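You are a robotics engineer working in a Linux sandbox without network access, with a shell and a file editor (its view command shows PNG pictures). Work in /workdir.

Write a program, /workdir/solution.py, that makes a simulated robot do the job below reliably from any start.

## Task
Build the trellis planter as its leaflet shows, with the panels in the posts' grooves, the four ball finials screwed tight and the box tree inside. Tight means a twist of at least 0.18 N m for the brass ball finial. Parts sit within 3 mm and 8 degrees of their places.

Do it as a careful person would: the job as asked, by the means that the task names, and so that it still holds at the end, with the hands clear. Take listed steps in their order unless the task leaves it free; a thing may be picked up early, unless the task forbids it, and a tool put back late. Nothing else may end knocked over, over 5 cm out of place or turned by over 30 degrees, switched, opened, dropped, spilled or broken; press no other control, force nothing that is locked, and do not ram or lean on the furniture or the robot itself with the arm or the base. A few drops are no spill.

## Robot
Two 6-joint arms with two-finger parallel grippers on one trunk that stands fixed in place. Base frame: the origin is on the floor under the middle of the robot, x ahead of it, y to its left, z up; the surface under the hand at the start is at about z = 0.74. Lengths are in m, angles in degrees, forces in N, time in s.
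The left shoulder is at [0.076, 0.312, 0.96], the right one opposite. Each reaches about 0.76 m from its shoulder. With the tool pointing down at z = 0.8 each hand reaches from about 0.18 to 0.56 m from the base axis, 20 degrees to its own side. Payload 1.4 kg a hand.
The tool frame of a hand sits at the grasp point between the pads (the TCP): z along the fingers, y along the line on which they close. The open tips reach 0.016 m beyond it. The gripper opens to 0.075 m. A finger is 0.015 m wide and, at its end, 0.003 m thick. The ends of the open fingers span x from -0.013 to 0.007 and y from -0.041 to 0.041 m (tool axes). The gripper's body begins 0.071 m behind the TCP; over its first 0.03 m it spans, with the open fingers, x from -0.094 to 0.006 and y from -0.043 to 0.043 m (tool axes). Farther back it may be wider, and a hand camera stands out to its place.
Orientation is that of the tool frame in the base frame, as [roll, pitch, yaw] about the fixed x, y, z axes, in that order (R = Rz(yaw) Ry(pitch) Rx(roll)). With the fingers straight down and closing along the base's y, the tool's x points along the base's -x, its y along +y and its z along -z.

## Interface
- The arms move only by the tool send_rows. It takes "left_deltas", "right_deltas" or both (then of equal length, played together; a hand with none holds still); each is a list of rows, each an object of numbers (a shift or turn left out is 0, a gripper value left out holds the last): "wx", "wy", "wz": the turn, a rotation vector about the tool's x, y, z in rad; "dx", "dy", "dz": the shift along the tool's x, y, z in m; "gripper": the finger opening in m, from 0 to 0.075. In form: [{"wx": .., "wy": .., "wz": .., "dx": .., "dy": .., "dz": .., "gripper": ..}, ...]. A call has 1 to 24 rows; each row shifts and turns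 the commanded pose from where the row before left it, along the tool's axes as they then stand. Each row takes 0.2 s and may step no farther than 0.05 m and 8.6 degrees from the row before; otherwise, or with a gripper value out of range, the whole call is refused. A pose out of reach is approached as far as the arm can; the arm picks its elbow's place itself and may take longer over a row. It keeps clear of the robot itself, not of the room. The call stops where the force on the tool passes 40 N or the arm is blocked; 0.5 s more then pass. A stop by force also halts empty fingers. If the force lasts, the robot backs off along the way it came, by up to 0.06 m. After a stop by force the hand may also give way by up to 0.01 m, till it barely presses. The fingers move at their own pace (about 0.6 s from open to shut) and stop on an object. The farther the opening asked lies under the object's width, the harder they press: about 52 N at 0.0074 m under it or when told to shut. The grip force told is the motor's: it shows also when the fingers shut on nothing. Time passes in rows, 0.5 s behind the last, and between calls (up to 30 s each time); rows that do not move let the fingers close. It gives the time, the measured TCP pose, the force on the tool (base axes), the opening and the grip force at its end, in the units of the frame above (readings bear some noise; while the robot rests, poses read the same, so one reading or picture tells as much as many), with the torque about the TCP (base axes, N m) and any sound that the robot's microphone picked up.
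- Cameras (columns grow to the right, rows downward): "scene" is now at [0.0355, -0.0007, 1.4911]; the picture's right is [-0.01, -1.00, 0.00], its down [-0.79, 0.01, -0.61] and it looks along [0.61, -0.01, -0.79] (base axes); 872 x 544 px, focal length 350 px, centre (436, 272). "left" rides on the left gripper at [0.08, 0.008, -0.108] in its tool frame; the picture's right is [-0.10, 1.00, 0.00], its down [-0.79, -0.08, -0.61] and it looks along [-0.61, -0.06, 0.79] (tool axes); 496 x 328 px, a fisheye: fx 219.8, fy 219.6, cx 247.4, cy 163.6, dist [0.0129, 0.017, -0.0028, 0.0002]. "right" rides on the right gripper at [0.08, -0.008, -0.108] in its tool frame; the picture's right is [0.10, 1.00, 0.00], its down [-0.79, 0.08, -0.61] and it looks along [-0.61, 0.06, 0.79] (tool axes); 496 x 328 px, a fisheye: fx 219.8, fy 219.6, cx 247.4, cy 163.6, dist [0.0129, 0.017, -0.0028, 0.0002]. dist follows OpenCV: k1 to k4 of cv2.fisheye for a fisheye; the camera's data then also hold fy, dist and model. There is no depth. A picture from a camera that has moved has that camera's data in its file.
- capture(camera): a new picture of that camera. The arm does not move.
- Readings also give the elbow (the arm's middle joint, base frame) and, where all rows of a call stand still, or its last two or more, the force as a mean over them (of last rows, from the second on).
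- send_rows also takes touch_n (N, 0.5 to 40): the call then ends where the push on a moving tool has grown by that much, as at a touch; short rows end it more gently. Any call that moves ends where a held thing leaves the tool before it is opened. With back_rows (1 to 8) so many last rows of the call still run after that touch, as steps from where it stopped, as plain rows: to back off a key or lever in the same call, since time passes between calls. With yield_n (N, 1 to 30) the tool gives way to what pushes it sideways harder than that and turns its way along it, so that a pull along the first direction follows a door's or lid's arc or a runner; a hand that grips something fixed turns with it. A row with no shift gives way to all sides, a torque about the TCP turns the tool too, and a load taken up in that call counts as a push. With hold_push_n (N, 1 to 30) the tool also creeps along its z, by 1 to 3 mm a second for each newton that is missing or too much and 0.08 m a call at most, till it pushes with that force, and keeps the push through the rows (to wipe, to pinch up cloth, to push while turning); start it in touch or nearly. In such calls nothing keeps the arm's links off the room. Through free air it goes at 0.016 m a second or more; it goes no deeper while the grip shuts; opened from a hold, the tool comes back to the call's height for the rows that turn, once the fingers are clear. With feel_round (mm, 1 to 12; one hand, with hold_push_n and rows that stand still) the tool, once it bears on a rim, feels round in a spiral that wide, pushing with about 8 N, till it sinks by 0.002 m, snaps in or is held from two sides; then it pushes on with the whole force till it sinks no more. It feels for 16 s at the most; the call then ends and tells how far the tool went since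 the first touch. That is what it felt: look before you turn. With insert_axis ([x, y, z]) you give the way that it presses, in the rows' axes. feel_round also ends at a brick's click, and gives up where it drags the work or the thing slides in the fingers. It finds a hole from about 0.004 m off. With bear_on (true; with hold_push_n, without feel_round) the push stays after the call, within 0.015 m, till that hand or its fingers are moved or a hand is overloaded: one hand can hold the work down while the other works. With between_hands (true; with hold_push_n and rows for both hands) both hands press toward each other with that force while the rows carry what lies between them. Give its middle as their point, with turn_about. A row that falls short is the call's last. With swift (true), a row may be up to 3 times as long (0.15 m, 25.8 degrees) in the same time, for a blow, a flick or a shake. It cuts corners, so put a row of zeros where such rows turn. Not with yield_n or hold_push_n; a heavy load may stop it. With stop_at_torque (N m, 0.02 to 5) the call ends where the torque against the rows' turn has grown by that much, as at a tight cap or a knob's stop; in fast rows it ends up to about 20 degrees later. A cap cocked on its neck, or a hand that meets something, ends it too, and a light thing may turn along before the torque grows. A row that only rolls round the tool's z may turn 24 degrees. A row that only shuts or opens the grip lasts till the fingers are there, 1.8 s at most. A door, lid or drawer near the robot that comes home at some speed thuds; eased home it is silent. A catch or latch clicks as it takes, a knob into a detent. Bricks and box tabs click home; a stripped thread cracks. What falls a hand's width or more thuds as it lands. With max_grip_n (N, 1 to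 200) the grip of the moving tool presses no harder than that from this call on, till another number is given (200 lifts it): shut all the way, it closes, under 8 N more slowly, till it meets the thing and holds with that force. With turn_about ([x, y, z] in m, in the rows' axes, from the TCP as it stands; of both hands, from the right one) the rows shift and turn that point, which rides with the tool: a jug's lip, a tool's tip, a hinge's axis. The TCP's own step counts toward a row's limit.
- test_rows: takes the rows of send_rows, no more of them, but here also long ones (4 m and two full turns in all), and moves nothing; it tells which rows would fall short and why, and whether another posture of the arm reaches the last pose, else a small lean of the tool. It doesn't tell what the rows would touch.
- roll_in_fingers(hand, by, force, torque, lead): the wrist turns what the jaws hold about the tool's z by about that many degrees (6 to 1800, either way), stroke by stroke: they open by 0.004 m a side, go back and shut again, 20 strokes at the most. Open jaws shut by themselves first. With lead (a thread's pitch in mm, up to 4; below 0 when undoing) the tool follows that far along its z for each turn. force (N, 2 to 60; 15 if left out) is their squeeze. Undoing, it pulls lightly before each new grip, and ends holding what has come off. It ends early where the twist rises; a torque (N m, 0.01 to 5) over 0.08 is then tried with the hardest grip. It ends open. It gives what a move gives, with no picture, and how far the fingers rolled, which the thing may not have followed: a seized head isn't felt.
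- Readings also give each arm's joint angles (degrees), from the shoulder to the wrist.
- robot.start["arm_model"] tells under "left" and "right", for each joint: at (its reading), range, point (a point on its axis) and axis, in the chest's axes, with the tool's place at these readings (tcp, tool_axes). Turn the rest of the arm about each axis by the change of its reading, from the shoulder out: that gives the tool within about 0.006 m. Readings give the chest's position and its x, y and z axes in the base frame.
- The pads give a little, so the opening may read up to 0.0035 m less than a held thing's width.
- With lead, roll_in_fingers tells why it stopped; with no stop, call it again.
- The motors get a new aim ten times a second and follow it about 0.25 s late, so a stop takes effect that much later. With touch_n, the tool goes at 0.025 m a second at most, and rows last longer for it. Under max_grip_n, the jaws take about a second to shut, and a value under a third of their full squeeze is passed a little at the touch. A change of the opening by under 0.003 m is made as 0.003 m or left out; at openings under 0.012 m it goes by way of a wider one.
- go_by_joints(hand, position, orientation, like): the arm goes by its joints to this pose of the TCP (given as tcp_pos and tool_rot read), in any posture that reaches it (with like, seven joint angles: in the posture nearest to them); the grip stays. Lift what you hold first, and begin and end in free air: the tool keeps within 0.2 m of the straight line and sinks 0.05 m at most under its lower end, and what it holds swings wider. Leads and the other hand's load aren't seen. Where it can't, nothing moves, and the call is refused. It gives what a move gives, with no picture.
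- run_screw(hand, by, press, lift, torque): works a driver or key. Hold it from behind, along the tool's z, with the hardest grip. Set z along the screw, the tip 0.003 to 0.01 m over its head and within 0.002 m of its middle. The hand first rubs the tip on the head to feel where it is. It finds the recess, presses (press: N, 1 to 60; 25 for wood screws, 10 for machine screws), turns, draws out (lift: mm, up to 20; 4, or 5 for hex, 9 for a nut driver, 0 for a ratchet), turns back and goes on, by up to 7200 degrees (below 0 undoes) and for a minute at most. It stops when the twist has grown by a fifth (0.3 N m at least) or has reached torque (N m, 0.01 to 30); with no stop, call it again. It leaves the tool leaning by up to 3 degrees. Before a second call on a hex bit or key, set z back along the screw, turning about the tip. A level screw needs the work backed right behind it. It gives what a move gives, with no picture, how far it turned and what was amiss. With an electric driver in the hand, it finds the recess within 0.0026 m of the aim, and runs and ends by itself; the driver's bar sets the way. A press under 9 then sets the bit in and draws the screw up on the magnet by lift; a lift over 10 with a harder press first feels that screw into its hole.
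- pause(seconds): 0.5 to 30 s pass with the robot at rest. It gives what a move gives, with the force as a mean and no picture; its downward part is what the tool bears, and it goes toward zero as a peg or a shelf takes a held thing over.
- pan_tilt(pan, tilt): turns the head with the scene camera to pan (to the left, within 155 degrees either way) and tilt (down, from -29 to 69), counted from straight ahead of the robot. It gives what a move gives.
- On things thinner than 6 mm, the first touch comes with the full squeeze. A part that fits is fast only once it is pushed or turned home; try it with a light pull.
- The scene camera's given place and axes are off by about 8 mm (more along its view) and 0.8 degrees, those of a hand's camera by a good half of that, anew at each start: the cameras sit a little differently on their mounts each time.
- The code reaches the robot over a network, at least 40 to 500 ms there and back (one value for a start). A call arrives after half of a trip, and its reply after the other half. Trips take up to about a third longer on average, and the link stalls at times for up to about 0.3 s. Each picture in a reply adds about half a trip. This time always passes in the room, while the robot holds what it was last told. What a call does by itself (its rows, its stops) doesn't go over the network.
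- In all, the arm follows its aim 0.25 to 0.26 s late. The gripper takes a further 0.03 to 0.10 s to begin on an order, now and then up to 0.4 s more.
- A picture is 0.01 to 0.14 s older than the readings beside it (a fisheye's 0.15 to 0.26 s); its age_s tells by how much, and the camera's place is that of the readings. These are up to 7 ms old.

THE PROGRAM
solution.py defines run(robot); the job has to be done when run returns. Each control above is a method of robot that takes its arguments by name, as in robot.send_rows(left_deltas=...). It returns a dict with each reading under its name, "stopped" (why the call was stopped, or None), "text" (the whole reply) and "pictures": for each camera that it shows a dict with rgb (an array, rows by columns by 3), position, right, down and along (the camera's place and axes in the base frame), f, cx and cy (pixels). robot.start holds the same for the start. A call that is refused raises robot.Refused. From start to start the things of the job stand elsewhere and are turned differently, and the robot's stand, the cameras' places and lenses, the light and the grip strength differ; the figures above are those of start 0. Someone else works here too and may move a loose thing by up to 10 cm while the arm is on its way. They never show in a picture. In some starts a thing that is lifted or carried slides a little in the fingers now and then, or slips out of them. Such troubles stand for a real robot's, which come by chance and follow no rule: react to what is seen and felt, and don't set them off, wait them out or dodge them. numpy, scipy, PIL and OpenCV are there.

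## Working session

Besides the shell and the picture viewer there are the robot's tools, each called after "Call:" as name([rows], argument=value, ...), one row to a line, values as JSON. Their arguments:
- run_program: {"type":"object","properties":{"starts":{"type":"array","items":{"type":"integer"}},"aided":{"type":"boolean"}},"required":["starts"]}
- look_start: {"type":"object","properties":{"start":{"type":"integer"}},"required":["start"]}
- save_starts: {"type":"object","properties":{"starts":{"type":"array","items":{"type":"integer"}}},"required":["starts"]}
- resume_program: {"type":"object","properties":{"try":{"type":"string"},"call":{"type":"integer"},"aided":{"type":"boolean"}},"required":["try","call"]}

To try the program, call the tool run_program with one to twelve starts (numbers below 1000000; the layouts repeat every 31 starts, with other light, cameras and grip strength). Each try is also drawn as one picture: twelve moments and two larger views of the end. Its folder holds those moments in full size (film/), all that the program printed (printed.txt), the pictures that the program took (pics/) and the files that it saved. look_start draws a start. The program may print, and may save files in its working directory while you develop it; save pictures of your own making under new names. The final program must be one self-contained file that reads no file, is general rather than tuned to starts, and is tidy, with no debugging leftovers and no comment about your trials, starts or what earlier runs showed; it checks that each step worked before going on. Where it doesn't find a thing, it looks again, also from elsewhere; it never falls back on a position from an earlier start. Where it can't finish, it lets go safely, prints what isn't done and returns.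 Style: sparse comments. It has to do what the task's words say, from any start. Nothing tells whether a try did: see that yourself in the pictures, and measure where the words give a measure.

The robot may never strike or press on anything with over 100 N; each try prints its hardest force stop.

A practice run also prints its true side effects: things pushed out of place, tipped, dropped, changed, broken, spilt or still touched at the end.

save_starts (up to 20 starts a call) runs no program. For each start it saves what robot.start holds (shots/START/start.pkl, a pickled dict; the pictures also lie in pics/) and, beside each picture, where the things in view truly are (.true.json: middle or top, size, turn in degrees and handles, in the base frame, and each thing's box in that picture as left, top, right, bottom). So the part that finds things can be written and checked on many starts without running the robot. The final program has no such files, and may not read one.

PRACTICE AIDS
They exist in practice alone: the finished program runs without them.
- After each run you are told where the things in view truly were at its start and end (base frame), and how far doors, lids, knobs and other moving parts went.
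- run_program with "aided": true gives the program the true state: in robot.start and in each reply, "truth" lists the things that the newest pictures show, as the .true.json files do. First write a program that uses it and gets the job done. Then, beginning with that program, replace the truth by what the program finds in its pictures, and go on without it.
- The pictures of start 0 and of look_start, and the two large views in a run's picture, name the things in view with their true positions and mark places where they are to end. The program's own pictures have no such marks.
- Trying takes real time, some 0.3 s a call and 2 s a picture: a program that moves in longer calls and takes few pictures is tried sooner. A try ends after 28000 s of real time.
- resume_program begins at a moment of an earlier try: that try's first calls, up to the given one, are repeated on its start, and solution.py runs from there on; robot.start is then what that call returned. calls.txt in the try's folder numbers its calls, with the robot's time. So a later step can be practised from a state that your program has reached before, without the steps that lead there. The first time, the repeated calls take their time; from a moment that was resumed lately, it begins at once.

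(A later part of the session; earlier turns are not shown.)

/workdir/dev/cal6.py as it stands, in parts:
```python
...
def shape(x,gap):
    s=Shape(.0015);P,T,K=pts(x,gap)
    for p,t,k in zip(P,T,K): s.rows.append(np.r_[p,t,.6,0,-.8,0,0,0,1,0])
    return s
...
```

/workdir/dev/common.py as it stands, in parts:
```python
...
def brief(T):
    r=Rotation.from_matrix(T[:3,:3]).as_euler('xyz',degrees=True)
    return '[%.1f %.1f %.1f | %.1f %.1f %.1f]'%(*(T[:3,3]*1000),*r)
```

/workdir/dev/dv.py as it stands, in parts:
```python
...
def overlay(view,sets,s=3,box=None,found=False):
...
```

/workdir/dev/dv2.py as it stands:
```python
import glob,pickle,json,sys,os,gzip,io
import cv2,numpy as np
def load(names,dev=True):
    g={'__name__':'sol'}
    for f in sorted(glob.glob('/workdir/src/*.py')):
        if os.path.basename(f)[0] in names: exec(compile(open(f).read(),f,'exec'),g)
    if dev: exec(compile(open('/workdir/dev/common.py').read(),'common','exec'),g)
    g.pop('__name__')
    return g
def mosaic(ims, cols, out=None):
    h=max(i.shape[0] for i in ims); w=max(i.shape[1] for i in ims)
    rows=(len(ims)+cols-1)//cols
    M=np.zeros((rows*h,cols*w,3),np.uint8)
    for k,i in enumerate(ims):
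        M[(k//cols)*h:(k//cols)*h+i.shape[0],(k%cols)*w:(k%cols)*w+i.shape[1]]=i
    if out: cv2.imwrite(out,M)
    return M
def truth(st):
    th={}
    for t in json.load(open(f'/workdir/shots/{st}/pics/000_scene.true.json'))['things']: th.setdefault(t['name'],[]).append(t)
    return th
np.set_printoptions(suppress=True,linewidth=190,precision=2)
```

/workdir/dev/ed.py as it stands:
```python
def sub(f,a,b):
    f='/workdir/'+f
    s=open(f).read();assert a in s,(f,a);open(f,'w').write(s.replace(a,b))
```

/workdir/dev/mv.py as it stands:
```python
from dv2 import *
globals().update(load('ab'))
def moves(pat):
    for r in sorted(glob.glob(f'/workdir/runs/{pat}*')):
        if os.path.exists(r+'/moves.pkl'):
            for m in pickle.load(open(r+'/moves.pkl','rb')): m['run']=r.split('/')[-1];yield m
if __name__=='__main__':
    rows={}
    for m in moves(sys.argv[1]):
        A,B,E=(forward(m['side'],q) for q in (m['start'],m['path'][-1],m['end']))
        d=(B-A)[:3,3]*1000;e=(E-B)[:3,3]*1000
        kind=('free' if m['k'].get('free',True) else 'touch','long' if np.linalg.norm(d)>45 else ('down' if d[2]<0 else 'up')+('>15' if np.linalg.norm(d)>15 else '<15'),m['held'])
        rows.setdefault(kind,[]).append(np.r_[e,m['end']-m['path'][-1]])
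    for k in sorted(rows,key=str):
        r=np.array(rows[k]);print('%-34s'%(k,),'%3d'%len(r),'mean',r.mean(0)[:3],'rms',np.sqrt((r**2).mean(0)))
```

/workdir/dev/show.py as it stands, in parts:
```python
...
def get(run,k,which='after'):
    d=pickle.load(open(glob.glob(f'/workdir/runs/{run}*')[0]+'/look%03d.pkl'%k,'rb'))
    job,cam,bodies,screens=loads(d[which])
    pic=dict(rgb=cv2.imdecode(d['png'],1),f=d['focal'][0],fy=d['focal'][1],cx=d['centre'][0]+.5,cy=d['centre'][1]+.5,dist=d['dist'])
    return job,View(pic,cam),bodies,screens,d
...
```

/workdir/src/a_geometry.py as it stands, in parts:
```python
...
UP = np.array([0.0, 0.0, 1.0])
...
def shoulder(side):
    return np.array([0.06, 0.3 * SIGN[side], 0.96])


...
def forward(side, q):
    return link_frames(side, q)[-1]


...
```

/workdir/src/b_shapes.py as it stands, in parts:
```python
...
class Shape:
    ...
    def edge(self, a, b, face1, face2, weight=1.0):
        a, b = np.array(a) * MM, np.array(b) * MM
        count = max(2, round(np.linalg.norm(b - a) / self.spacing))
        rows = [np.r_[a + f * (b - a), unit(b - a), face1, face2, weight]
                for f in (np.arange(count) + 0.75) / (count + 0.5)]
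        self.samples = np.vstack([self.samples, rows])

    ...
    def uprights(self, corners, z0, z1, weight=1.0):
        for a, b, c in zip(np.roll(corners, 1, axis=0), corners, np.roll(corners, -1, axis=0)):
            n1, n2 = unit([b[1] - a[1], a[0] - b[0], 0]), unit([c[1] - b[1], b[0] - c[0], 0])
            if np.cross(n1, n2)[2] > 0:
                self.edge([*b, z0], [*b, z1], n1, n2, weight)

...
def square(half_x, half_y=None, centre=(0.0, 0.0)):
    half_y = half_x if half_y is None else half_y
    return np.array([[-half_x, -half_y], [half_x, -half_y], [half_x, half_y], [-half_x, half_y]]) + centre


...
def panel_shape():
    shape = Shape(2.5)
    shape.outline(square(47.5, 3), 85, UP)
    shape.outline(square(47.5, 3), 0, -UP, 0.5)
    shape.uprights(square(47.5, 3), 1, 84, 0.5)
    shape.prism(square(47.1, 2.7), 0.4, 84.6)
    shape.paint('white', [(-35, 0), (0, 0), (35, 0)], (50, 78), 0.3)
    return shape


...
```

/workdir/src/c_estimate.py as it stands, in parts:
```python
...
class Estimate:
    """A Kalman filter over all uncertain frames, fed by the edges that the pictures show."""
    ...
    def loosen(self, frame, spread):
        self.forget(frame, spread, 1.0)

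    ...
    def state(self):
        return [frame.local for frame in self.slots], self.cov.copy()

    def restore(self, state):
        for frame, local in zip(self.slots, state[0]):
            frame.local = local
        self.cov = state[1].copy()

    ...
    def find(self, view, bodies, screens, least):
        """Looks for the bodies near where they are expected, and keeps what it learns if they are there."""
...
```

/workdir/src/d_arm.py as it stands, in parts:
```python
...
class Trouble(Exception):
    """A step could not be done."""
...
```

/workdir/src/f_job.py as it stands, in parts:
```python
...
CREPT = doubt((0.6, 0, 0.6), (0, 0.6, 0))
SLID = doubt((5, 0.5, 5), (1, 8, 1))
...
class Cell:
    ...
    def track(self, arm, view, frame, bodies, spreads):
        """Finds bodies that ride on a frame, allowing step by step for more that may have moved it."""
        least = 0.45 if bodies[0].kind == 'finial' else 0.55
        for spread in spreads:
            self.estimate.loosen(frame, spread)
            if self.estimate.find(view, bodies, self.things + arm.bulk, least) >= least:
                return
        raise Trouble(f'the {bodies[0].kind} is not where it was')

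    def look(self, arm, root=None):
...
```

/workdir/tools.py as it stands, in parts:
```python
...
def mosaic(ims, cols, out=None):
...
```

View /workdir/v/a.png

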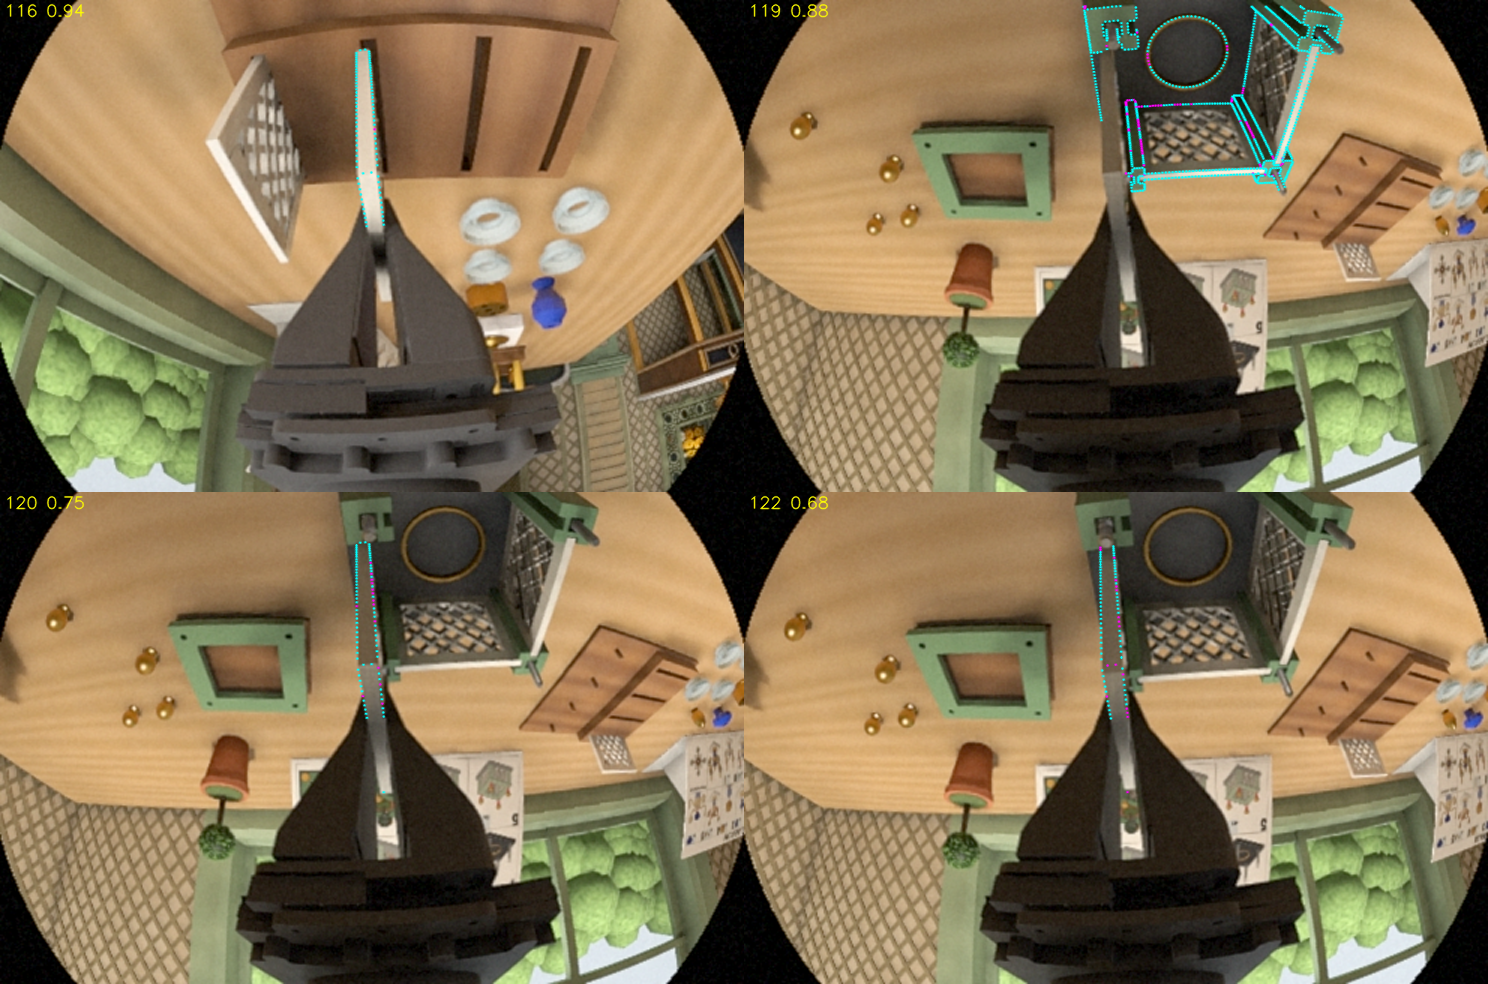

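```bash
cd /workdir/dev; cat > t2.py <<'E'
from mv import *
a,b=int(sys.argv[2]),int(sys.argv[3])
for m in moves(sys.argv[1]):
    if a<=m['n']<=b:
        A,B,E=(forward(m['side'],q) for q in (m['start'],m['path'][-1],m['end']))
        print(m['n'],m['side'][0],'F' if m['k'].get('free',True) else 't','move',np.round(m['path'][-1]-m['start'],1),'err',np.round(m['end']-m['path'][-1],2),'xyz',np.round((E-B)[:3,3]*1000,1),'sag',m['sag'][2:5],'fr',m['friction'][2:5])
E
python t2.py 023_start0 235 345; python mv.py 023
```

```text
235 l t move [-0.1  1.   1.7 -3.3 -0.   0. ] err [ 0.02 -0.08 -0.03  0.1   0.05  0.06] xyz [-0.1 -0.1  0.8] sag [-0.31 -0.04  0.  ] fr [0.86 0.79 0.65]
237 l F move [ 0.  -1.3 -3.1  4.4  0.   0. ] err [-0.06 -0.12  0.66 -0.57  0.05 -0.01] xyz [-0.5  0.7 -1.9] sag [-0.31 -0.04  0.  ] fr [0.86 0.79 0.65]
239 l F move [ -0.   -0.  -29.9  30.   -0.   -0. ] err [ 0.01 -0.26  0.27 -0.18  0.01 -0.03] xyz [-0.  -0.   1.2] sag [-0.41  0.05  0.  ] fr [0.91 0.83 0.65]
240 l F move [ 37.1 -28.7  47.3 -10.7 -17.8 -37. ] err [-0.   -0.34  0.32 -0.52  0.32  0.13] xyz [1.2 0.2 1.2] sag [-0.45  0.07  0.  ] fr [0.94 0.85 0.65]
241 l F move [ 0.   0.3  1.3 -1.  -0.3 -0.1] err [-0.    0.01  0.02 -0.22 -0.01 -0.18] xyz [ 0.8 -0.5  0.1] sag [-0.5   0.15 -0.04] fr [0.91 0.8  0.68]
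243 l F move [-0.2 -0.2  2.7 -2.7  0.2  0.3] err [-0.09 -0.01 -0.26  0.27 -0.11 -0.15] xyz [0.4 0.3 1.3] sag [-0.5   0.19 -0.04] fr [0.91 0.79 0.68]
245 l t move [ 0.2  0.1  4.2 -4.4  0.1  0.2] err [-0.02  0.1  -0.27  0.16  0.2   0.3 ] xyz [0.6 0.2 0.5] sag [-0.46  0.15 -0.04] fr [0.93 0.81 0.68]
247 l t move [ 0.   0.7  4.8 -5.6 -0.1 -0.2] err [ 0.03 -0.09 -0.19  0.17  0.1   0.07] xyz [ 0.2 -0.1  1.5] sag [-0.46  0.15 -0.04] fr [0.93 0.81 0.68]
248 l t move [-0.   1.3  3.9 -5.1 -0.1 -0.1] err [ 0.05 -0.02 -0.25  0.12  0.12  0.04] xyz [ 0.6 -0.6  1.3] sag [-0.46  0.15 -0.04] fr [0.93 0.81 0.68]
249 l t move [-0.1  1.6  3.5 -5.  -0.1 -0. ] err [ 0.05 -0.1  -0.18  0.09  0.05  0.03] xyz [ 0.4 -0.7  1.5] sag [-0.46  0.15 -0.04] fr [0.93 0.81 0.68]
250 l t move [-0.1  2.   2.8 -4.6 -0.  -0. ] err [ 0.05  0.16 -0.47  0.35  0.01  0.01] xyz [ 0.6 -0.9  0.8] sag [-0.46  0.15 -0.04] fr [0.93 0.81 0.68]
253 l F move [ 0.  -3.4 -5.6  9.1 -0.   0. ] err [-0.    0.22 -0.19 -0.02  0.   -0.01] xyz [ 0.7 -0.5 -0.6] sag [-0.46  0.15 -0.04] fr [0.93 0.81 0.68]
255 l F move [ 0.  -1.3 -4.3  5.6 -0.   0. ] err [ 0.    0.17 -0.32  0.37 -0.01 -0.04] xyz [-0.1  0.   0.1] sag [-0.44  0.15 -0.04] fr [0.91 0.81 0.68]
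257 l F move [-61.1  18.3 -30.3  33.9  21.2 101.4] err [-0.07 -0.27  0.33 -0.17  0.13 -0.12] xyz [-0.8  0.7  0.5] sag [-0.39  0.09 -0.04] fr [0.89 0.78 0.68]
259 l F move [  0.1   1.9   9.6 -11.    0.   -0.3] err [-0.05 -0.44  0.62 -0.52  0.01 -0.01] xyz [-0.2  0.3  0.5] sag [-0.44  0.11 -0.06] fr [0.91 0.79 0.67]
261 l F move [ 0.   0.8  1.4 -1.8  0.1  0.3] err [-0.03 -0.03 -0.03 -0.06 -0.05  0.05] xyz [0.5 0.3 0.3] sag [-0.53  0.19 -0.06] fr [0.87 0.75 0.67]
263 l t move [ 0.1  1.1  2.3 -3.3  0.1 -0.2] err [-0.05  0.15 -0.14  0.11 -0.04 -0.05] xyz [-0.1  0.2 -0.5] sag [-0.52  0.2  -0.06] fr [0.87 0.74 0.67]
265 l F move [-0.  -1.4 -3.1  4.5  0.   0. ] err [ 0.    0.1  -0.29  0.2   0.01 -0.01] xyz [0.4 0.2 0.5] sag [-0.52  0.2  -0.06] fr [0.87 0.74 0.67]
267 l F move [ -0.8 -18.4   1.6  16.8   0.   -0.8] err [-0.13 -0.27  0.28 -0.01  0.05  0.05] xyz [-1.3  0.5  0.5] sag [-0.48  0.18 -0.06] fr [0.84 0.73 0.67]
268 l F move [ 55.9  -7.8  11.3  -3.4  -0.4 -20.9] err [ 0.01  0.04 -0.2   0.09 -0.59  0.01] xyz [-0.6 -1.7  0.9] sag [-0.48  0.18 -0.06] fr [0.84 0.73 0.67]
269 l F move [-0.  -0.   6.5 -6.4  0.6 -0. ] err [ 0.04  0.18 -0.39  0.14 -0.08  0.  ] xyz [ 0.6 -1.   0.6] sag [-0.44  0.18 -0.06] fr [0.86 0.73 0.67]
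271 l F move [-0.3  0.3  2.4 -2.4 -0.3 -0.3] err [ 0.13  0.07 -0.21 -0.05  0.07  0.18] xyz [ 0.7 -1.2  0.4] sag [-0.39  0.15 -0.06] fr [0.89 0.75 0.67]
273 l t move [-0.1  0.7  3.4 -3.7 -0.2 -0.3] err [ 0.05  0.42 -0.49  0.33  0.03 -0.03] xyz [ 0.5 -0.5 -0.2] sag [-0.36  0.16 -0.06] fr [0.91 0.74 0.67]
275 l t move [-0.2  0.9  4.6 -5.6 -0.1 -0.1] err [ 0.04  0.14 -0.13  0.02 -0.04  0.02] xyz [ 0.2 -0.6 -0.2] sag [-0.36  0.16 -0.06] fr [0.91 0.74 0.67]
276 l t move [-0.   1.6  3.7 -5.3  0.  -0. ] err [ 0.01  0.27 -0.41  0.36 -0.05  0.02] xyz [ 0.2 -0.4  0.2] sag [-0.36  0.16 -0.06] fr [0.91 0.74 0.67]
277 l t move [-0.   1.8  3.4 -5.4  0.1 -0. ] err [ 0.01  0.13 -0.41  0.44 -0.01  0.04] xyz [ 0.3 -0.3  1. ] sag [-0.36  0.16 -0.06] fr [0.91 0.74 0.67]
280 l F move [ 0.  -3.5 -5.9  9.3  0.  -0. ] err [-0.    0.28 -0.03 -0.05 -0.06  0.  ] xyz [-0.  -0.2 -1.4] sag [-0.36  0.16 -0.06] fr [0.91 0.74 0.67]
282 l F move [ 0.  -1.2 -3.8  5.   0.   0. ] err [-0.   -0.02  0.04  0.02 -0.02 -0.  ] xyz [-0.3  0.1 -0. ] sag [-0.35  0.17 -0.06] fr [0.91 0.75 0.67]
283 l F move [-47.9  30.6 -51.4  15.7   9.6  28.6] err [ 0.07  0.14 -0.03  0.37 -0.04  0.21] xyz [-1.2 -1.1 -0.9] sag [-0.35  0.17 -0.06] fr [0.91 0.74 0.67]
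285 l F move [ -0.1   2.3   8.4 -11.2   0.1  -0.4] err [-0.08 -0.38  0.89 -0.43 -0.02 -0.13] xyz [-1.6  0.2 -0.8] sag [-0.34  0.12 -0.07] fr [0.9  0.72 0.66]
287 l F move [ 0.2  0.5  1.5 -2.1  0.2  0.3] err [-0.08  0.04 -0.31  0.34  0.    0.14] xyz [-0.2  0.6  1.1] sag [-0.47  0.19 -0.07] fr [0.83 0.68 0.66]
289 l t move [-0.   0.4  3.6 -4.   0.1 -0.1] err [ 0.02 -0.24  0.8  -0.4  -0.02  0.08] xyz [-1.5 -0.7 -1.5] sag [-0.43  0.14 -0.07] fr [0.85 0.71 0.66]
290 l t move [-0.   0.2 -0.8  0.4  0.  -0.1] err [ 0.02 -0.19  0.6  -0.33 -0.01  0.05] xyz [-1.  -0.6 -1.1] sag [-0.43  0.14 -0.07] fr [0.85 0.71 0.66]
292 l F move [ 0.  -0.8 -4.1  4.8  0.   0. ] err [ 0.   -0.56  1.12 -0.64  0.01 -0.02] xyz [-1.3 -0.3 -0.3] sag [-0.43  0.14 -0.07] fr [0.85 0.71 0.66]
294 l F move [ -0.2 -20.    5.8  14.2  -0.   -0.2] err [-0.1  -0.11 -0.24  0.4   0.07 -0.21] xyz [-1.3  0.6  1.7] sag [-0.59  0.23 -0.07] fr [0.94 0.76 0.66]
296 l F move [  54.5   -2.6    4.6   -4.2  -16.9 -111.7] err [-0.05  0.1  -0.23 -0.08  0.18  0.12] xyz [ 1.4 -0.   0.4] sag [-0.56  0.17 -0.07] fr [0.93 0.73 0.66]
297 l F move [ 0.  -0.8  7.8 -6.7 -0.2 -0.1] err [ 0.04  0.15 -0.32  0.06  0.1   0.06] xyz [ 0.8 -0.7  0.4] sag [-0.51  0.19 -0.09] fr [0.95 0.72 0.67]
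299 l F move [-0.1 -0.3  3.1 -2.8  0.1  0.1] err [-0.03 -0.05 -0.05  0.03 -0.06 -0.07] xyz [ 0.2 -0.   0.5] sag [-0.47  0.18 -0.09] fr [0.98 0.73 0.67]
301 l t move [ 0.2  0.2  3.8 -3.9  0.  -0.2] err [ 0.    0.4  -0.32  0.11 -0.03  0.1 ] xyz [ 0.5 -0.6 -1.3] sag [-0.46  0.17 -0.09] fr [0.98 0.73 0.67]
303 l t move [-0.1  0.2  5.4 -5.9  0.1 -0. ] err [ 0.06  0.35 -0.4   0.19  0.02  0.02] xyz [ 0.4 -0.8 -0.6] sag [-0.46  0.17 -0.09] fr [0.98 0.73 0.67]
304 l t move [-0.1  1.   4.3 -5.4 -0.  -0. ] err [ 0.06  0.29 -0.07 -0.04  0.04  0.02] xyz [-0.1 -0.3 -1.6] sag [-0.46  0.17 -0.09] fr [0.98 0.73 0.67]
305 l t move [-0.1  1.2  2.9 -4.3 -0.  -0. ] err [ 0.06  0.06 -0.38  0.63  0.05  0.02] xyz [-0.6  0.2  1.2] sag [-0.46  0.17 -0.09] fr [0.98 0.73 0.67]
308 l F move [-0.  -2.6 -6.4  9.   0.   0. ] err [ 0.    0.27 -0.54  0.31  0.02 -0.  ] xyz [ 0.9 -0.6  0.5] sag [-0.46  0.17 -0.09] fr [0.98 0.73 0.67]
310 l F move [ 0.  -0.7 -4.1  4.8 -0.   0. ] err [ 0.   -0.1   0.13 -0.18  0.01 -0.  ] xyz [ 0.2 -0.1  0.1] sag [-0.38  0.13 -0.09] fr [0.94 0.71 0.67]
312 l F move [-48.8  27.6 -47.9  15.8  25.3 117. ] err [-0.13 -0.47  1.26 -0.61 -0.05 -0.03] xyz [-1.2  0.8 -1.6] sag [-0.4   0.15 -0.09] fr [0.95 0.72 0.67]
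314 l F move [ 0.1  6.8  0.2 -7.3  0.1 -0.2] err [-0.02  0.77 -1.06  0.54 -0.01  0.05] xyz [ 0.3  0.2 -2.1] sag [-0.59  0.23 -0.07] fr [1.05 0.76 0.68]
316 l F move [-0.  -1.7  5.6 -4.1  0.1  0.2] err [ 0.   -0.26  0.41 -0.27 -0.05 -0.06] xyz [-0.  -0.2  0.4] sag [-0.59  0.15 -0.07] fr [1.05 0.81 0.68]
318 l t move [ 0.   0.3  3.8 -3.9  0.  -0.1] err [-0.   -0.03  0.05 -0.16  0.   -0.14] xyz [0.4 0.2 0.1] sag [-0.65  0.19 -0.07] fr [1.01 0.78 0.68]
320 l F move [ 0.   0.5 -6.5  6.   0.   0. ] err [ 0.   -0.41  0.85 -0.66  0.07 -0.  ] xyz [ 0.2  0.2 -0.1] sag [-0.65  0.19 -0.07] fr [1.01 0.78 0.68]
323 l F move [  0.2 -20.5   9.   11.5   0.    0.2] err [-0.03 -0.52 -0.04 -0.12 -0.02  0.22] xyz [0.6 0.3 4.4] sag [-0.78  0.29 -0.07] fr [1.08 0.84 0.68]
324 l F move [ 61.7 -18.9  30.8 -12.7  -1.7 -16. ] err [ 0.19  0.18 -0.73  0.53 -0.21  0.24] xyz [-1.1 -2.   2. ] sag [-0.77  0.31 -0.07] fr [1.08 0.85 0.68]
325 l F move [-0.2 -0.4  7.3 -6.9  0.2 -0.2] err [ 0.1   0.2  -0.17  0.07 -0.09 -0.09] xyz [-0.5 -0.9 -0.5] sag [-0.66  0.23 -0.07] fr [1.14 0.89 0.68]
327 l F move [-0.  -0.1  2.3 -2.5 -0.3  0.3] err [ 0.03  0.09 -0.76  0.44 -0.21  0.04] xyz [ 0.3 -1.8  2.9] sag [-0.63  0.22 -0.07] fr [1.15 0.9  0.68]
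329 l t move [-0.3  0.4  4.2 -4.3 -0.1 -0.4] err [-0.18 -0.26 -1.3   0.95 -0.25 -0.71] xyz [ 1.9 -0.9  7.5] sag [-0.52  0.15 -0.07] fr [1.21 0.93 0.68]
331 l t move [ 0.  -0.3 -3.7  4.   0.   0. ] err [-0.01  0.11 -0.47  0.13 -0.04 -0.08] xyz [ 0.9 -1.1  1.5] sag [-0.52  0.15 -0.07] fr [1.21 0.93 0.68]
333 l F move [ 0.2  0.2  1.9 -1.2  0.3  1.1] err [-0.07  0.66 -0.63 -0.    0.03  0.02] xyz [ 2.1 -1.7 -1.4] sag [-0.52  0.15 -0.07] fr [1.21 0.93 0.68]
335 l t move [-0.1 -0.5  4.4 -4.3  0.2 -0.2] err [ 0.06 -0.62 -0.87  1.05 -0.14  0.08] xyz [-0.6 -0.7  7.8] sag [-0.42  0.15 -0.07] fr [1.26 0.93 0.68]
337 l t move [ 0.  -0.3 -3.5  3.8  0.   0. ] err [-0.    0.12 -0.81  0.6  -0.04  0.01] xyz [ 0.6 -0.9  2.9] sag [-0.42  0.15 -0.07] fr [1.26 0.93 0.68]
339 l F move [ 0.6 -0.3  2.9 -2.2  0.8  0.7] err [-0.08  0.01 -0.2   0.02 -0.22 -0.09] xyz [ 0.5 -0.7  0.9] sag [-0.42  0.15 -0.07] fr [1.26 0.93 0.68]
341 l t move [ 0.1  0.5  3.7 -4.   0.1 -0.1] err [-0.01 -0.29 -1.48  0.96  0.5  -0.65] xyz [ 3.2 -1.1  8.8] sag [-0.39  0.15 -0.07] fr [1.28 0.93 0.68]
343 l t move [ 0.  -0.3 -3.5  3.8  0.   0. ] err [ 0.   -0.01 -0.35  0.14  0.02 -0.05] xyz [ 0.6 -0.7  1.7] sag [-0.39  0.15 -0.07] fr [1.28 0.93 0.68]
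345 l F move [ 0.   0.3  2.  -1.3 -0.3  0.9] err [-0.01  0.26 -0.15 -0.74  0.21  0.13] xyz [ 2.9 -2.6 -0.6] sag [-0.39  0.15 -0.07] fr [1.28 0.93 0.68]
('free', 'down<15', 'finial')       13 mean [ 0.11  0.4  -0.45] rms [0.54 0.81 1.02 0.04 0.2  0.46 0.35 0.09 0.15]
('free', 'down<15', 'panel')        39 mean [ 1.06 -0.12  0.48] rms [2.55 1.04 1.36 0.13 0.23 0.28 0.41 0.4  0.11]
('free', 'down<15', 'post')         46 mean [-0.05 -0.08 -0.32] rms [0.49 0.45 1.16 0.08 0.21 0.32 0.25 0.11 0.12]
('free', 'down<15', 'rim')           8 mean [0.11 0.2  0.15] rms [0.7  0.55 0.93 0.06 0.19 0.31 0.18 0.08 0.05]
('free', 'down<15', None)           68 mean [-0.46  0.03 -0.69] rms [1.13 0.66 2.2  0.07 0.26 0.39 0.31 0.06 0.11]
('free', 'down>15', 'finial')        1 mean [-1.05  0.03 -2.23] rms [1.05 0.03 2.23 0.11 0.21 0.88 0.58 0.08 0.16]
('free', 'down>15', 'panel')        20 mean [ 0.02 -0.16  0.06] rms [0.55 0.66 1.4  0.06 0.17 0.39 0.28 0.06 0.09]
('free', 'down>15', None)            2 mean [ 0.25 -0.26  0.19] rms [2.56 0.87 3.31 0.02 0.25 0.36 0.14 0.06 0.04]
('free', 'long', 'finial')          12 mean [-0.39  0.03 -0.5 ] rms [1.2  1.1  1.36 0.1  0.35 0.65 0.35 0.17 0.31]
('free', 'long', 'panel')           38 mean [ 0.12 -0.22  0.39] rms [1.3  1.1  1.44 0.09 0.31 0.5  0.36 0.17 0.15]
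('free', 'long', 'post')            40 mean [ 0.27  0.2  -0.26] rms [1.03 0.58 1.89 0.12 0.41 0.48 0.32 0.13 0.15]
('free', 'long', 'rim')              8 mean [-0.66 -0.19 -0.24] rms [0.75 1.35 1.37 0.12 0.37 0.73 0.42 0.17 0.17]
('free', 'long', None)             213 mean [-0.22 -0.01 -0.46] rms [1.32 1.04 1.84 0.12 0.34 0.52 0.32 0.13 0.15]
('free', 'up<15', 'finial')          9 mean [  0.71  -0.55 -11.22] rms [ 1.29  1.55 11.3   0.1   1.1   0.81  1.08  0.21  0.2 ]
('free', 'up<15', None)              2 mean [ 0.45 -1.79 -2.47] rms [2.07 1.79 4.61 0.   0.26 1.36 0.44 0.   0.  ]
('free', 'up>15', 'finial')          6 mean [ 0.53  0.   -0.57] rms [0.86 0.24 1.03 0.01 0.28 0.23 0.15 0.   0.01]
('free', 'up>15', 'panel')          19 mean [-0.05  0.04 -1.15] rms [1.32 0.34 2.47 0.   0.45 0.53 0.43 0.04 0.01]
('free', 'up>15', 'post')           20 mean [-0.19  0.08 -1.05] rms [1.23 0.26 1.79 0.02 0.23 0.42 0.38 0.03 0.02]
('free', 'up>15', 'rim')             4 mean [-0.52 -0.2  -1.83] rms [0.73 0.2  2.53 0.   0.39 0.29 0.26 0.03 0.02]
('free', 'up>15', None)             76 mean [-0.1   0.14  0.11] rms [0.6  0.61 1.08 0.04 0.18 0.29 0.21 0.03 0.05]
('touch', 'down<15', 'finial')      14 mean [1.   0.48 1.44] rms [1.97 1.79 3.31 0.06 0.31 0.67 0.93 0.11 0.13]
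('touch', 'down<15', 'panel')       17 mean [-0.65  0.65  1.89] rms [0.98 1.53 2.1  0.04 0.32 0.22 0.65 0.05 0.05]
('touch', 'down<15', 'post')        16 mean [ 0.12 -0.44  2.39] rms [0.57 0.67 3.52 0.05 0.45 0.28 0.51 0.06 0.07]
('touch', 'down<15', 'rim')          4 mean [ 0.1  -0.16  1.04] rms [0.41 1.15 1.23 0.05 0.26 0.39 0.26 0.08 0.07]
('touch', 'down<15', None)          13 mean [-0.65  0.32 -1.28] rms [1.3  0.63 2.63 0.04 0.36 0.29 0.27 0.05 0.06]
('touch', 'down>15', 'base')         5 mean [10.6  -1.57  0.93] rms [12.7   5.32  1.32  0.63  0.48  0.51  2.48  0.65  0.68]
('touch', 'down>15', 'finial')       2 mean [ 0.01 -0.2   3.14] rms [0.53 0.99 3.17 0.05 0.12 0.71 0.8  0.08 0.12]
('touch', 'down>15', 'panel')       96 mean [0.16 0.21 3.01] rms [1.96 1.1  5.06 0.08 0.45 0.69 0.9  0.31 0.22]
('touch', 'down>15', 'post')       105 mean [ 0.09 -0.24  1.7 ] rms [0.65 0.65 4.   0.05 0.39 0.45 0.61 0.1  0.1 ]
('touch', 'down>15', 'rim')          4 mean [-0.09 -0.15  0.91] rms [0.61 0.75 1.45 0.05 0.27 0.28 0.16 0.16 0.06]
('touch', 'down>15', None)          64 mean [-0.26 -0.08 -0.52] rms [0.99 0.56 1.8  0.05 0.24 0.33 0.27 0.06 0.11]
('touch', 'long', 'base')           24 mean [13.4  -0.62 -0.7 ] rms [15.19  3.99  1.45  0.89  0.48  0.3   2.86  1.83  1.36]
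('touch', 'up<15', 'base')           7 mean [-0.67  3.6  -1.15] rms [3.64 6.06 1.28 0.29 0.14 0.35 1.21 1.03 0.47]
('touch', 'up<15', None)            17 mean [-0.39 -0.01 -0.45] rms [1.16 0.71 1.95 0.04 0.21 0.31 0.17 0.04 0.07]
('touch', 'up>15', 'base')          23 mean [ 7.24  0.49 -1.28] rms [10.72  5.63  1.54  0.68  0.51  0.34  2.22  1.22  0.99]
('touch', 'up>15', 'finial')        13 mean [ -1.01  -1.06 -13.44] rms [ 2.22  2.67 14.56  0.02  1.3   1.11  1.28  0.06  0.03]
('touch', 'up>15', 'panel')         22 mean [-0.03  0.14  0.77] rms [0.53 0.68 1.39 0.03 0.17 0.48 0.44 0.09 0.04]
('touch', 'up>15', 'post')           6 mean [-0.07 -0.04  0.01] rms [0.62 0.57 1.01 0.   0.06 0.28 0.16 0.03 0.03]
```

```bash
cd /workdir/dev; cat > t3.py <<'E'
from mv import *
FR=np.array([0.4, 1.25, 0.95, 0.8, 0.7, 0.62])
D={}
for m in moves('023'):
    q=m['path'][-1];reach=np.linalg.norm((forward(m['side'],q)[:3,3]-shoulder(m['side']))[:2]);sc=np.array([1,.4+2*reach,1,1,1,1])
    P=np.vstack([m['start'],m['path']]);last=P[-1]-P[-2];tot=P[-1]-P[max(-9,-len(P))]
    s=np.sign(last)
    e=m['end']-q
    need=s*m['friction']*sc+m['sag']-e-s*FR*sc
    ok=m['k'].get('free',True) and np.abs(e).max()<2.0 and not (m['held']=='finial' and e[1]>.6)
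    D.setdefault((m['run'],m['side']),[]).append(dict(n=m['n'],q=q,s=s,tot=tot,need=need,ok=ok,e=e,held=m['held']))
for j in range(6):
    print('joint',j+1)
    for lo,hi in ((0,1.5),(1.5,4),(4,8),(8,16),(16,40),(40,200)):
        out=[]
        for same in (1,-1):
            for gap in ((1,3),(4,400)):
                X=[]
                for L in D.values():
                    L=[l for l in L if l['ok'] and abs(l['tot'][j])>.5]
                    mu={s:np.mean([l['need'][j] for l in L if l['s'][j]==s] or [0]) for s in(1,-1)}
                    for a in range(len(L)):
                        for b in range(a+gap[0],min(a+gap[1]+1,len(L))):
                            A,B=L[a],L[b]
                            if A['s'][j]*B['s'][j]==same and lo<=abs(A['q'][j]-B['q'][j])<hi: X.append((A['need'][j]-mu[A['s'][j]],B['need'][j]-mu[B['s'][j]]))
                X=np.array(X)
                out.append('%5.2f(%4d)'%(np.corrcoef(X.T)[0,1],len(X)) if len(X)>8 else '     -     ')
        print('  dq %4.1f-%5.1f same near/far'%(lo,hi),out[:2],'opp',out[2:])
    print('  sd',[np.round(np.std([l['need'][j] for l in L if l['ok'] and abs(l['tot'][j])>.5 and l['s'][j]>0] or [0]),2) for L in D.values()])
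pickle.dump(D,open('/tmp/D.pkl','wb'))
E
python t3.py
```

```text
joint 1
  dq  0.0-  1.5 same near/far [' 0.12(  38)', '-0.18(  35)'] opp ['-0.06(  12)', '     -     ']
  dq  1.5-  4.0 same near/far ['-0.19(  24)', '-0.29(  26)'] opp ['     -     ', '     -     ']
  dq  4.0-  8.0 same near/far ['-0.04(  22)', '-0.20(  63)'] opp [' 0.23(   9)', '-0.14(  16)']
  dq  8.0- 16.0 same near/far [' 0.05(  36)', '-0.00( 135)'] opp ['     -     ', '-0.11(  30)']
  dq 16.0- 40.0 same near/far ['-0.36(  45)', '-0.18( 260)'] opp ['-0.15(  53)', ' 0.03( 171)']
  dq 40.0-200.0 same near/far ['-0.05(  27)', '-0.01(  98)'] opp ['-0.06( 173)', ' 0.04( 370)']
  sd [np.float64(0.01), np.float64(0.14), np.float64(0.17), np.float64(0.05), np.float64(0.09), np.float64(0.09), np.float64(0.14), np.float64(0.16), np.float64(0.09), np.float64(0.15)]
joint 2
  dq  0.0-  1.5 same near/far [' 0.05( 185)', ' 0.08( 489)'] opp [' 0.10( 158)', ' 0.02( 394)']
  dq  1.5-  4.0 same near/far [' 0.13( 128)', '-0.02( 704)'] opp ['-0.12(  72)', ' 0.00( 583)']
  dq  4.0-  8.0 same near/far ['-0.01( 116)', '-0.01( 899)'] opp ['-0.10(  88)', ' 0.02( 832)']
  dq  8.0- 16.0 same near/far [' 0.06(  88)', ' 0.01(2052)'] opp ['-0.15( 148)', ' 0.03(1841)']
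  dq 16.0- 40.0 same near/far ['-0.22( 123)', '-0.07(3204)'] opp ['-0.09( 304)', '-0.01(3188)']
  dq 40.0-200.0 same near/far [' 0.64(  20)', '-0.09( 453)'] opp ['-0.09(  52)', ' 0.00( 816)']
  sd [np.float64(0.2), np.float64(0.31), np.float64(0.32), np.float64(0.29), np.float64(0.24), np.float64(0.49), np.float64(0.31), np.float64(0.59), np.float64(0.34), np.float64(0.24)]
joint 3
  dq  0.0-  1.5 same near/far [' 0.24(  82)', '-0.13( 376)'] opp [' 0.15( 116)', '-0.04( 372)']
  dq  1.5-  4.0 same near/far [' 0.29( 154)', '-0.06( 692)'] opp [' 0.36(  73)', '-0.06( 651)']
  dq  4.0-  8.0 same near/far ['-0.09( 121)', ' 0.05(1105)'] opp ['-0.04( 125)', '-0.01(1071)']
  dq  8.0- 16.0 same near/far [' 0.07( 114)', ' 0.02(2143)'] opp [' 0.06( 325)', ' 0.04(1941)']
  dq 16.0- 40.0 same near/far [' 0.18( 170)', '-0.02(4771)'] opp [' 0.02( 330)', ' 0.00(4682)']
  dq 40.0-200.0 same near/far ['-0.17(  64)', '-0.06(2440)'] opp ['-0.03( 111)', '-0.01(2644)']
  sd [np.float64(0.34), np.float64(0.39), np.float64(0.34), np.float64(0.3), np.float64(0.34), np.float64(0.42), np.float64(0.37), np.float64(0.43), np.float64(0.34), np.float64(0.26)]
joint 4
  dq  0.0-  1.5 same near/far [' 0.66(  54)', '-0.06( 916)'] opp ['-0.10( 124)', '-0.11( 697)']
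  dq  1.5-  4.0 same near/far [' 0.48( 179)', ' 0.01(1370)'] opp ['-0.02( 114)', '-0.06(1143)']
  dq  4.0-  8.0 same near/far [' 0.02(  88)', '-0.05(1911)'] opp [' 0.09( 163)', ' 0.03(1856)']
  dq  8.0- 16.0 same near/far [' 0.05( 141)', ' 0.02(3234)'] opp [' 0.05( 375)', ' 0.01(3506)']
  dq 16.0- 40.0 same near/far [' 0.08( 198)', '-0.07(4133)'] opp [' 0.07( 336)', ' 0.05(4092)']
  dq 40.0-200.0 same near/far ['-0.73(  10)', ' 0.00( 247)'] opp [' 0.04(  15)', ' 0.01( 237)']
  sd [np.float64(0.08), np.float64(0.31), np.float64(0.27), np.float64(0.1), np.float64(0.27), np.float64(0.37), np.float64(0.31), np.float64(0.52), np.float64(0.28), np.float64(0.19)]
joint 5
  dq  0.0-  1.5 same near/far ['-0.01(  46)', ' 0.05(  69)'] opp ['-0.05(  30)', '-0.03(  40)']
  dq  1.5-  4.0 same near/far [' 0.63(  23)', '-0.19(  41)'] opp ['-0.14(  31)', '-0.03(  34)']
  dq  4.0-  8.0 same near/far [' 0.59(  17)', '-0.26(  58)'] opp ['-0.22(  31)', '-0.04(  76)']
  dq  8.0- 16.0 same near/far [' 0.10(  40)', ' 0.10( 168)'] opp [' 0.11(  39)', '-0.03( 126)']
  dq 16.0- 40.0 same near/far [' 0.05(  19)', '-0.34( 104)'] opp [' 0.11(  75)', ' 0.14( 171)']
  dq 40.0-200.0 same near/far ['     -     ', '-0.16(  10)'] opp ['     -     ', '     -     ']
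  sd [np.float64(0.03), np.float64(0.1), np.float64(0.1), np.float64(0.0), np.float64(0.08), np.float64(0.11), np.float64(0.1), np.float64(0.09), np.float64(0.1), np.float64(0.04)]
joint 6
  dq  0.0-  1.5 same near/far [' 0.08(  53)', '-0.12(  21)'] opp [' 0.23(  29)', ' 0.05(  19)']
  dq  1.5-  4.0 same near/far [' 0.46(  12)', '-0.00(  29)'] opp ['     -     ', ' 0.08(  21)']
  dq  4.0-  8.0 same near/far ['-0.16(  11)', '-0.03(  40)'] opp [' 0.36(   9)', ' 0.24(  22)']
  dq  8.0- 16.0 same near/far [' 0.08(  24)', '-0.16(  94)'] opp [' 0.08(  19)', '-0.08(  53)']
  dq 16.0- 40.0 same near/far ['-0.21(  35)', '-0.16( 157)'] opp ['-0.00(  68)', '-0.02( 161)']
  dq 40.0-200.0 same near/far ['-0.05(  82)', '-0.11( 349)'] opp [' 0.20( 126)', '-0.09( 429)']
  sd [np.float64(0.13), np.float64(0.13), np.float64(0.12), np.float64(0.14), np.float64(0.07), np.float64(0.16), np.float64(0.18), np.float64(0.25), np.float64(0.19), np.float64(0.09)]
```

```bash
cd /workdir/dev; python - <<'E'
from ed import sub
sub('src/b_shapes.py',"""    shape.uprights(square(47.5, 3), 1, 84, 0.5)
""","""    shape.uprights(square(47.5, 3), 1, 84, 0.5)
    for x, z in itertools.product((-47.5, 47.5), (0, 85)):
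        shape.edge([x, -2, z], [x, 2, z], [np.sign(x), 0, 0], UP if z else -UP, 5.0)
""")
sub('src/f_job.py',"""        \"\"\"Finds bodies that ride on a frame, allowing step by step for more that may have moved it.\"\"\"
        least = 0.45 if bodies[0].kind == 'finial' else 0.55
        for spread in spreads:
            self.estimate.loosen(frame, spread)
            if self.estimate.find(view, bodies, self.things + arm.bulk, least) >= least:
                return
        raise Trouble(f'the {bodies[0].kind} is not where it was')
""","""        \"\"\"Finds bodies that ride on a frame. A wider spread wins only where it fits clearly better.\"\"\"
        before, found, least = self.estimate.state(), None, 0.42
        for spread in spreads:
            self.estimate.restore(before)
            self.estimate.loosen(frame, spread)
            share = self.estimate.find(view, bodies, self.things + arm.bulk, least)
            if share >= least:
                found, least = self.estimate.state(), share + 0.05
            if least > 0.88:
                break
        self.estimate.restore(found or before)
        if not found:
            raise Trouble(f'the {bodies[0].kind} is not where it was')
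""")
E
cat > t4.py <<'E'
from show import *
import re
run='023_start0'
job,v,bodies,screens,d=get(run,116,'blob')
arm=[a for a in job.arms.values() if a.held][0]
_f=Estimate.find
def f2(s,*a):
    r=_f(s,*a);print('  %.2f'%r,end='');return r
Estimate.find=f2
ims=[]
for k in range(116,135,2):
    _,v2,_,_,d=get(run,k)
    v2.camera=arm.camera
    job.track(arm,v2,arm.palm,[arm.held],(CREPT,SLID))
    print(k,brief(arm.palm.local),[t['tilt'] for t in d['truth'] if 'panel' in t['name'] and t['centre'][2]>.82])
    ims.append(overlay(v2,[arm.held],arm.bulk,2.5)[60:600,500:760])
mosaic(ims,5,'/workdir/v/a.png')
E
python t4.py
```

```text
  0.90116 [-0.7 -0.2 -0.2 | -0.2 0.5 -0.1] []
  0.79  0.89118 [3.1 0.3 -12.1 | 0.7 -2.6 0.7] [1]
  0.85120 [3.3 0.3 -12.6 | 0.7 -2.8 0.7] [0]
  0.87122 [2.4 0.3 -12.9 | 0.7 -0.7 0.7] [3]
  0.87124 [3.0 0.3 -13.3 | 0.7 0.2 0.7] [3]
  0.88126 [2.9 0.3 -12.6 | 0.7 0.6 0.7] [3]
  0.77  0.89128 [1.9 0.3 -13.3 | 0.8 -1.5 0.6] [3]
  0.84130 [3.0 0.3 -13.6 | 0.8 0.0 0.7] [3]
  0.87132 [2.9 0.3 -13.5 | 0.8 -0.2 0.7] [2]
  0.85134 [1.1 0.3 -14.2 | 0.8 0.1 0.6] [5]
```

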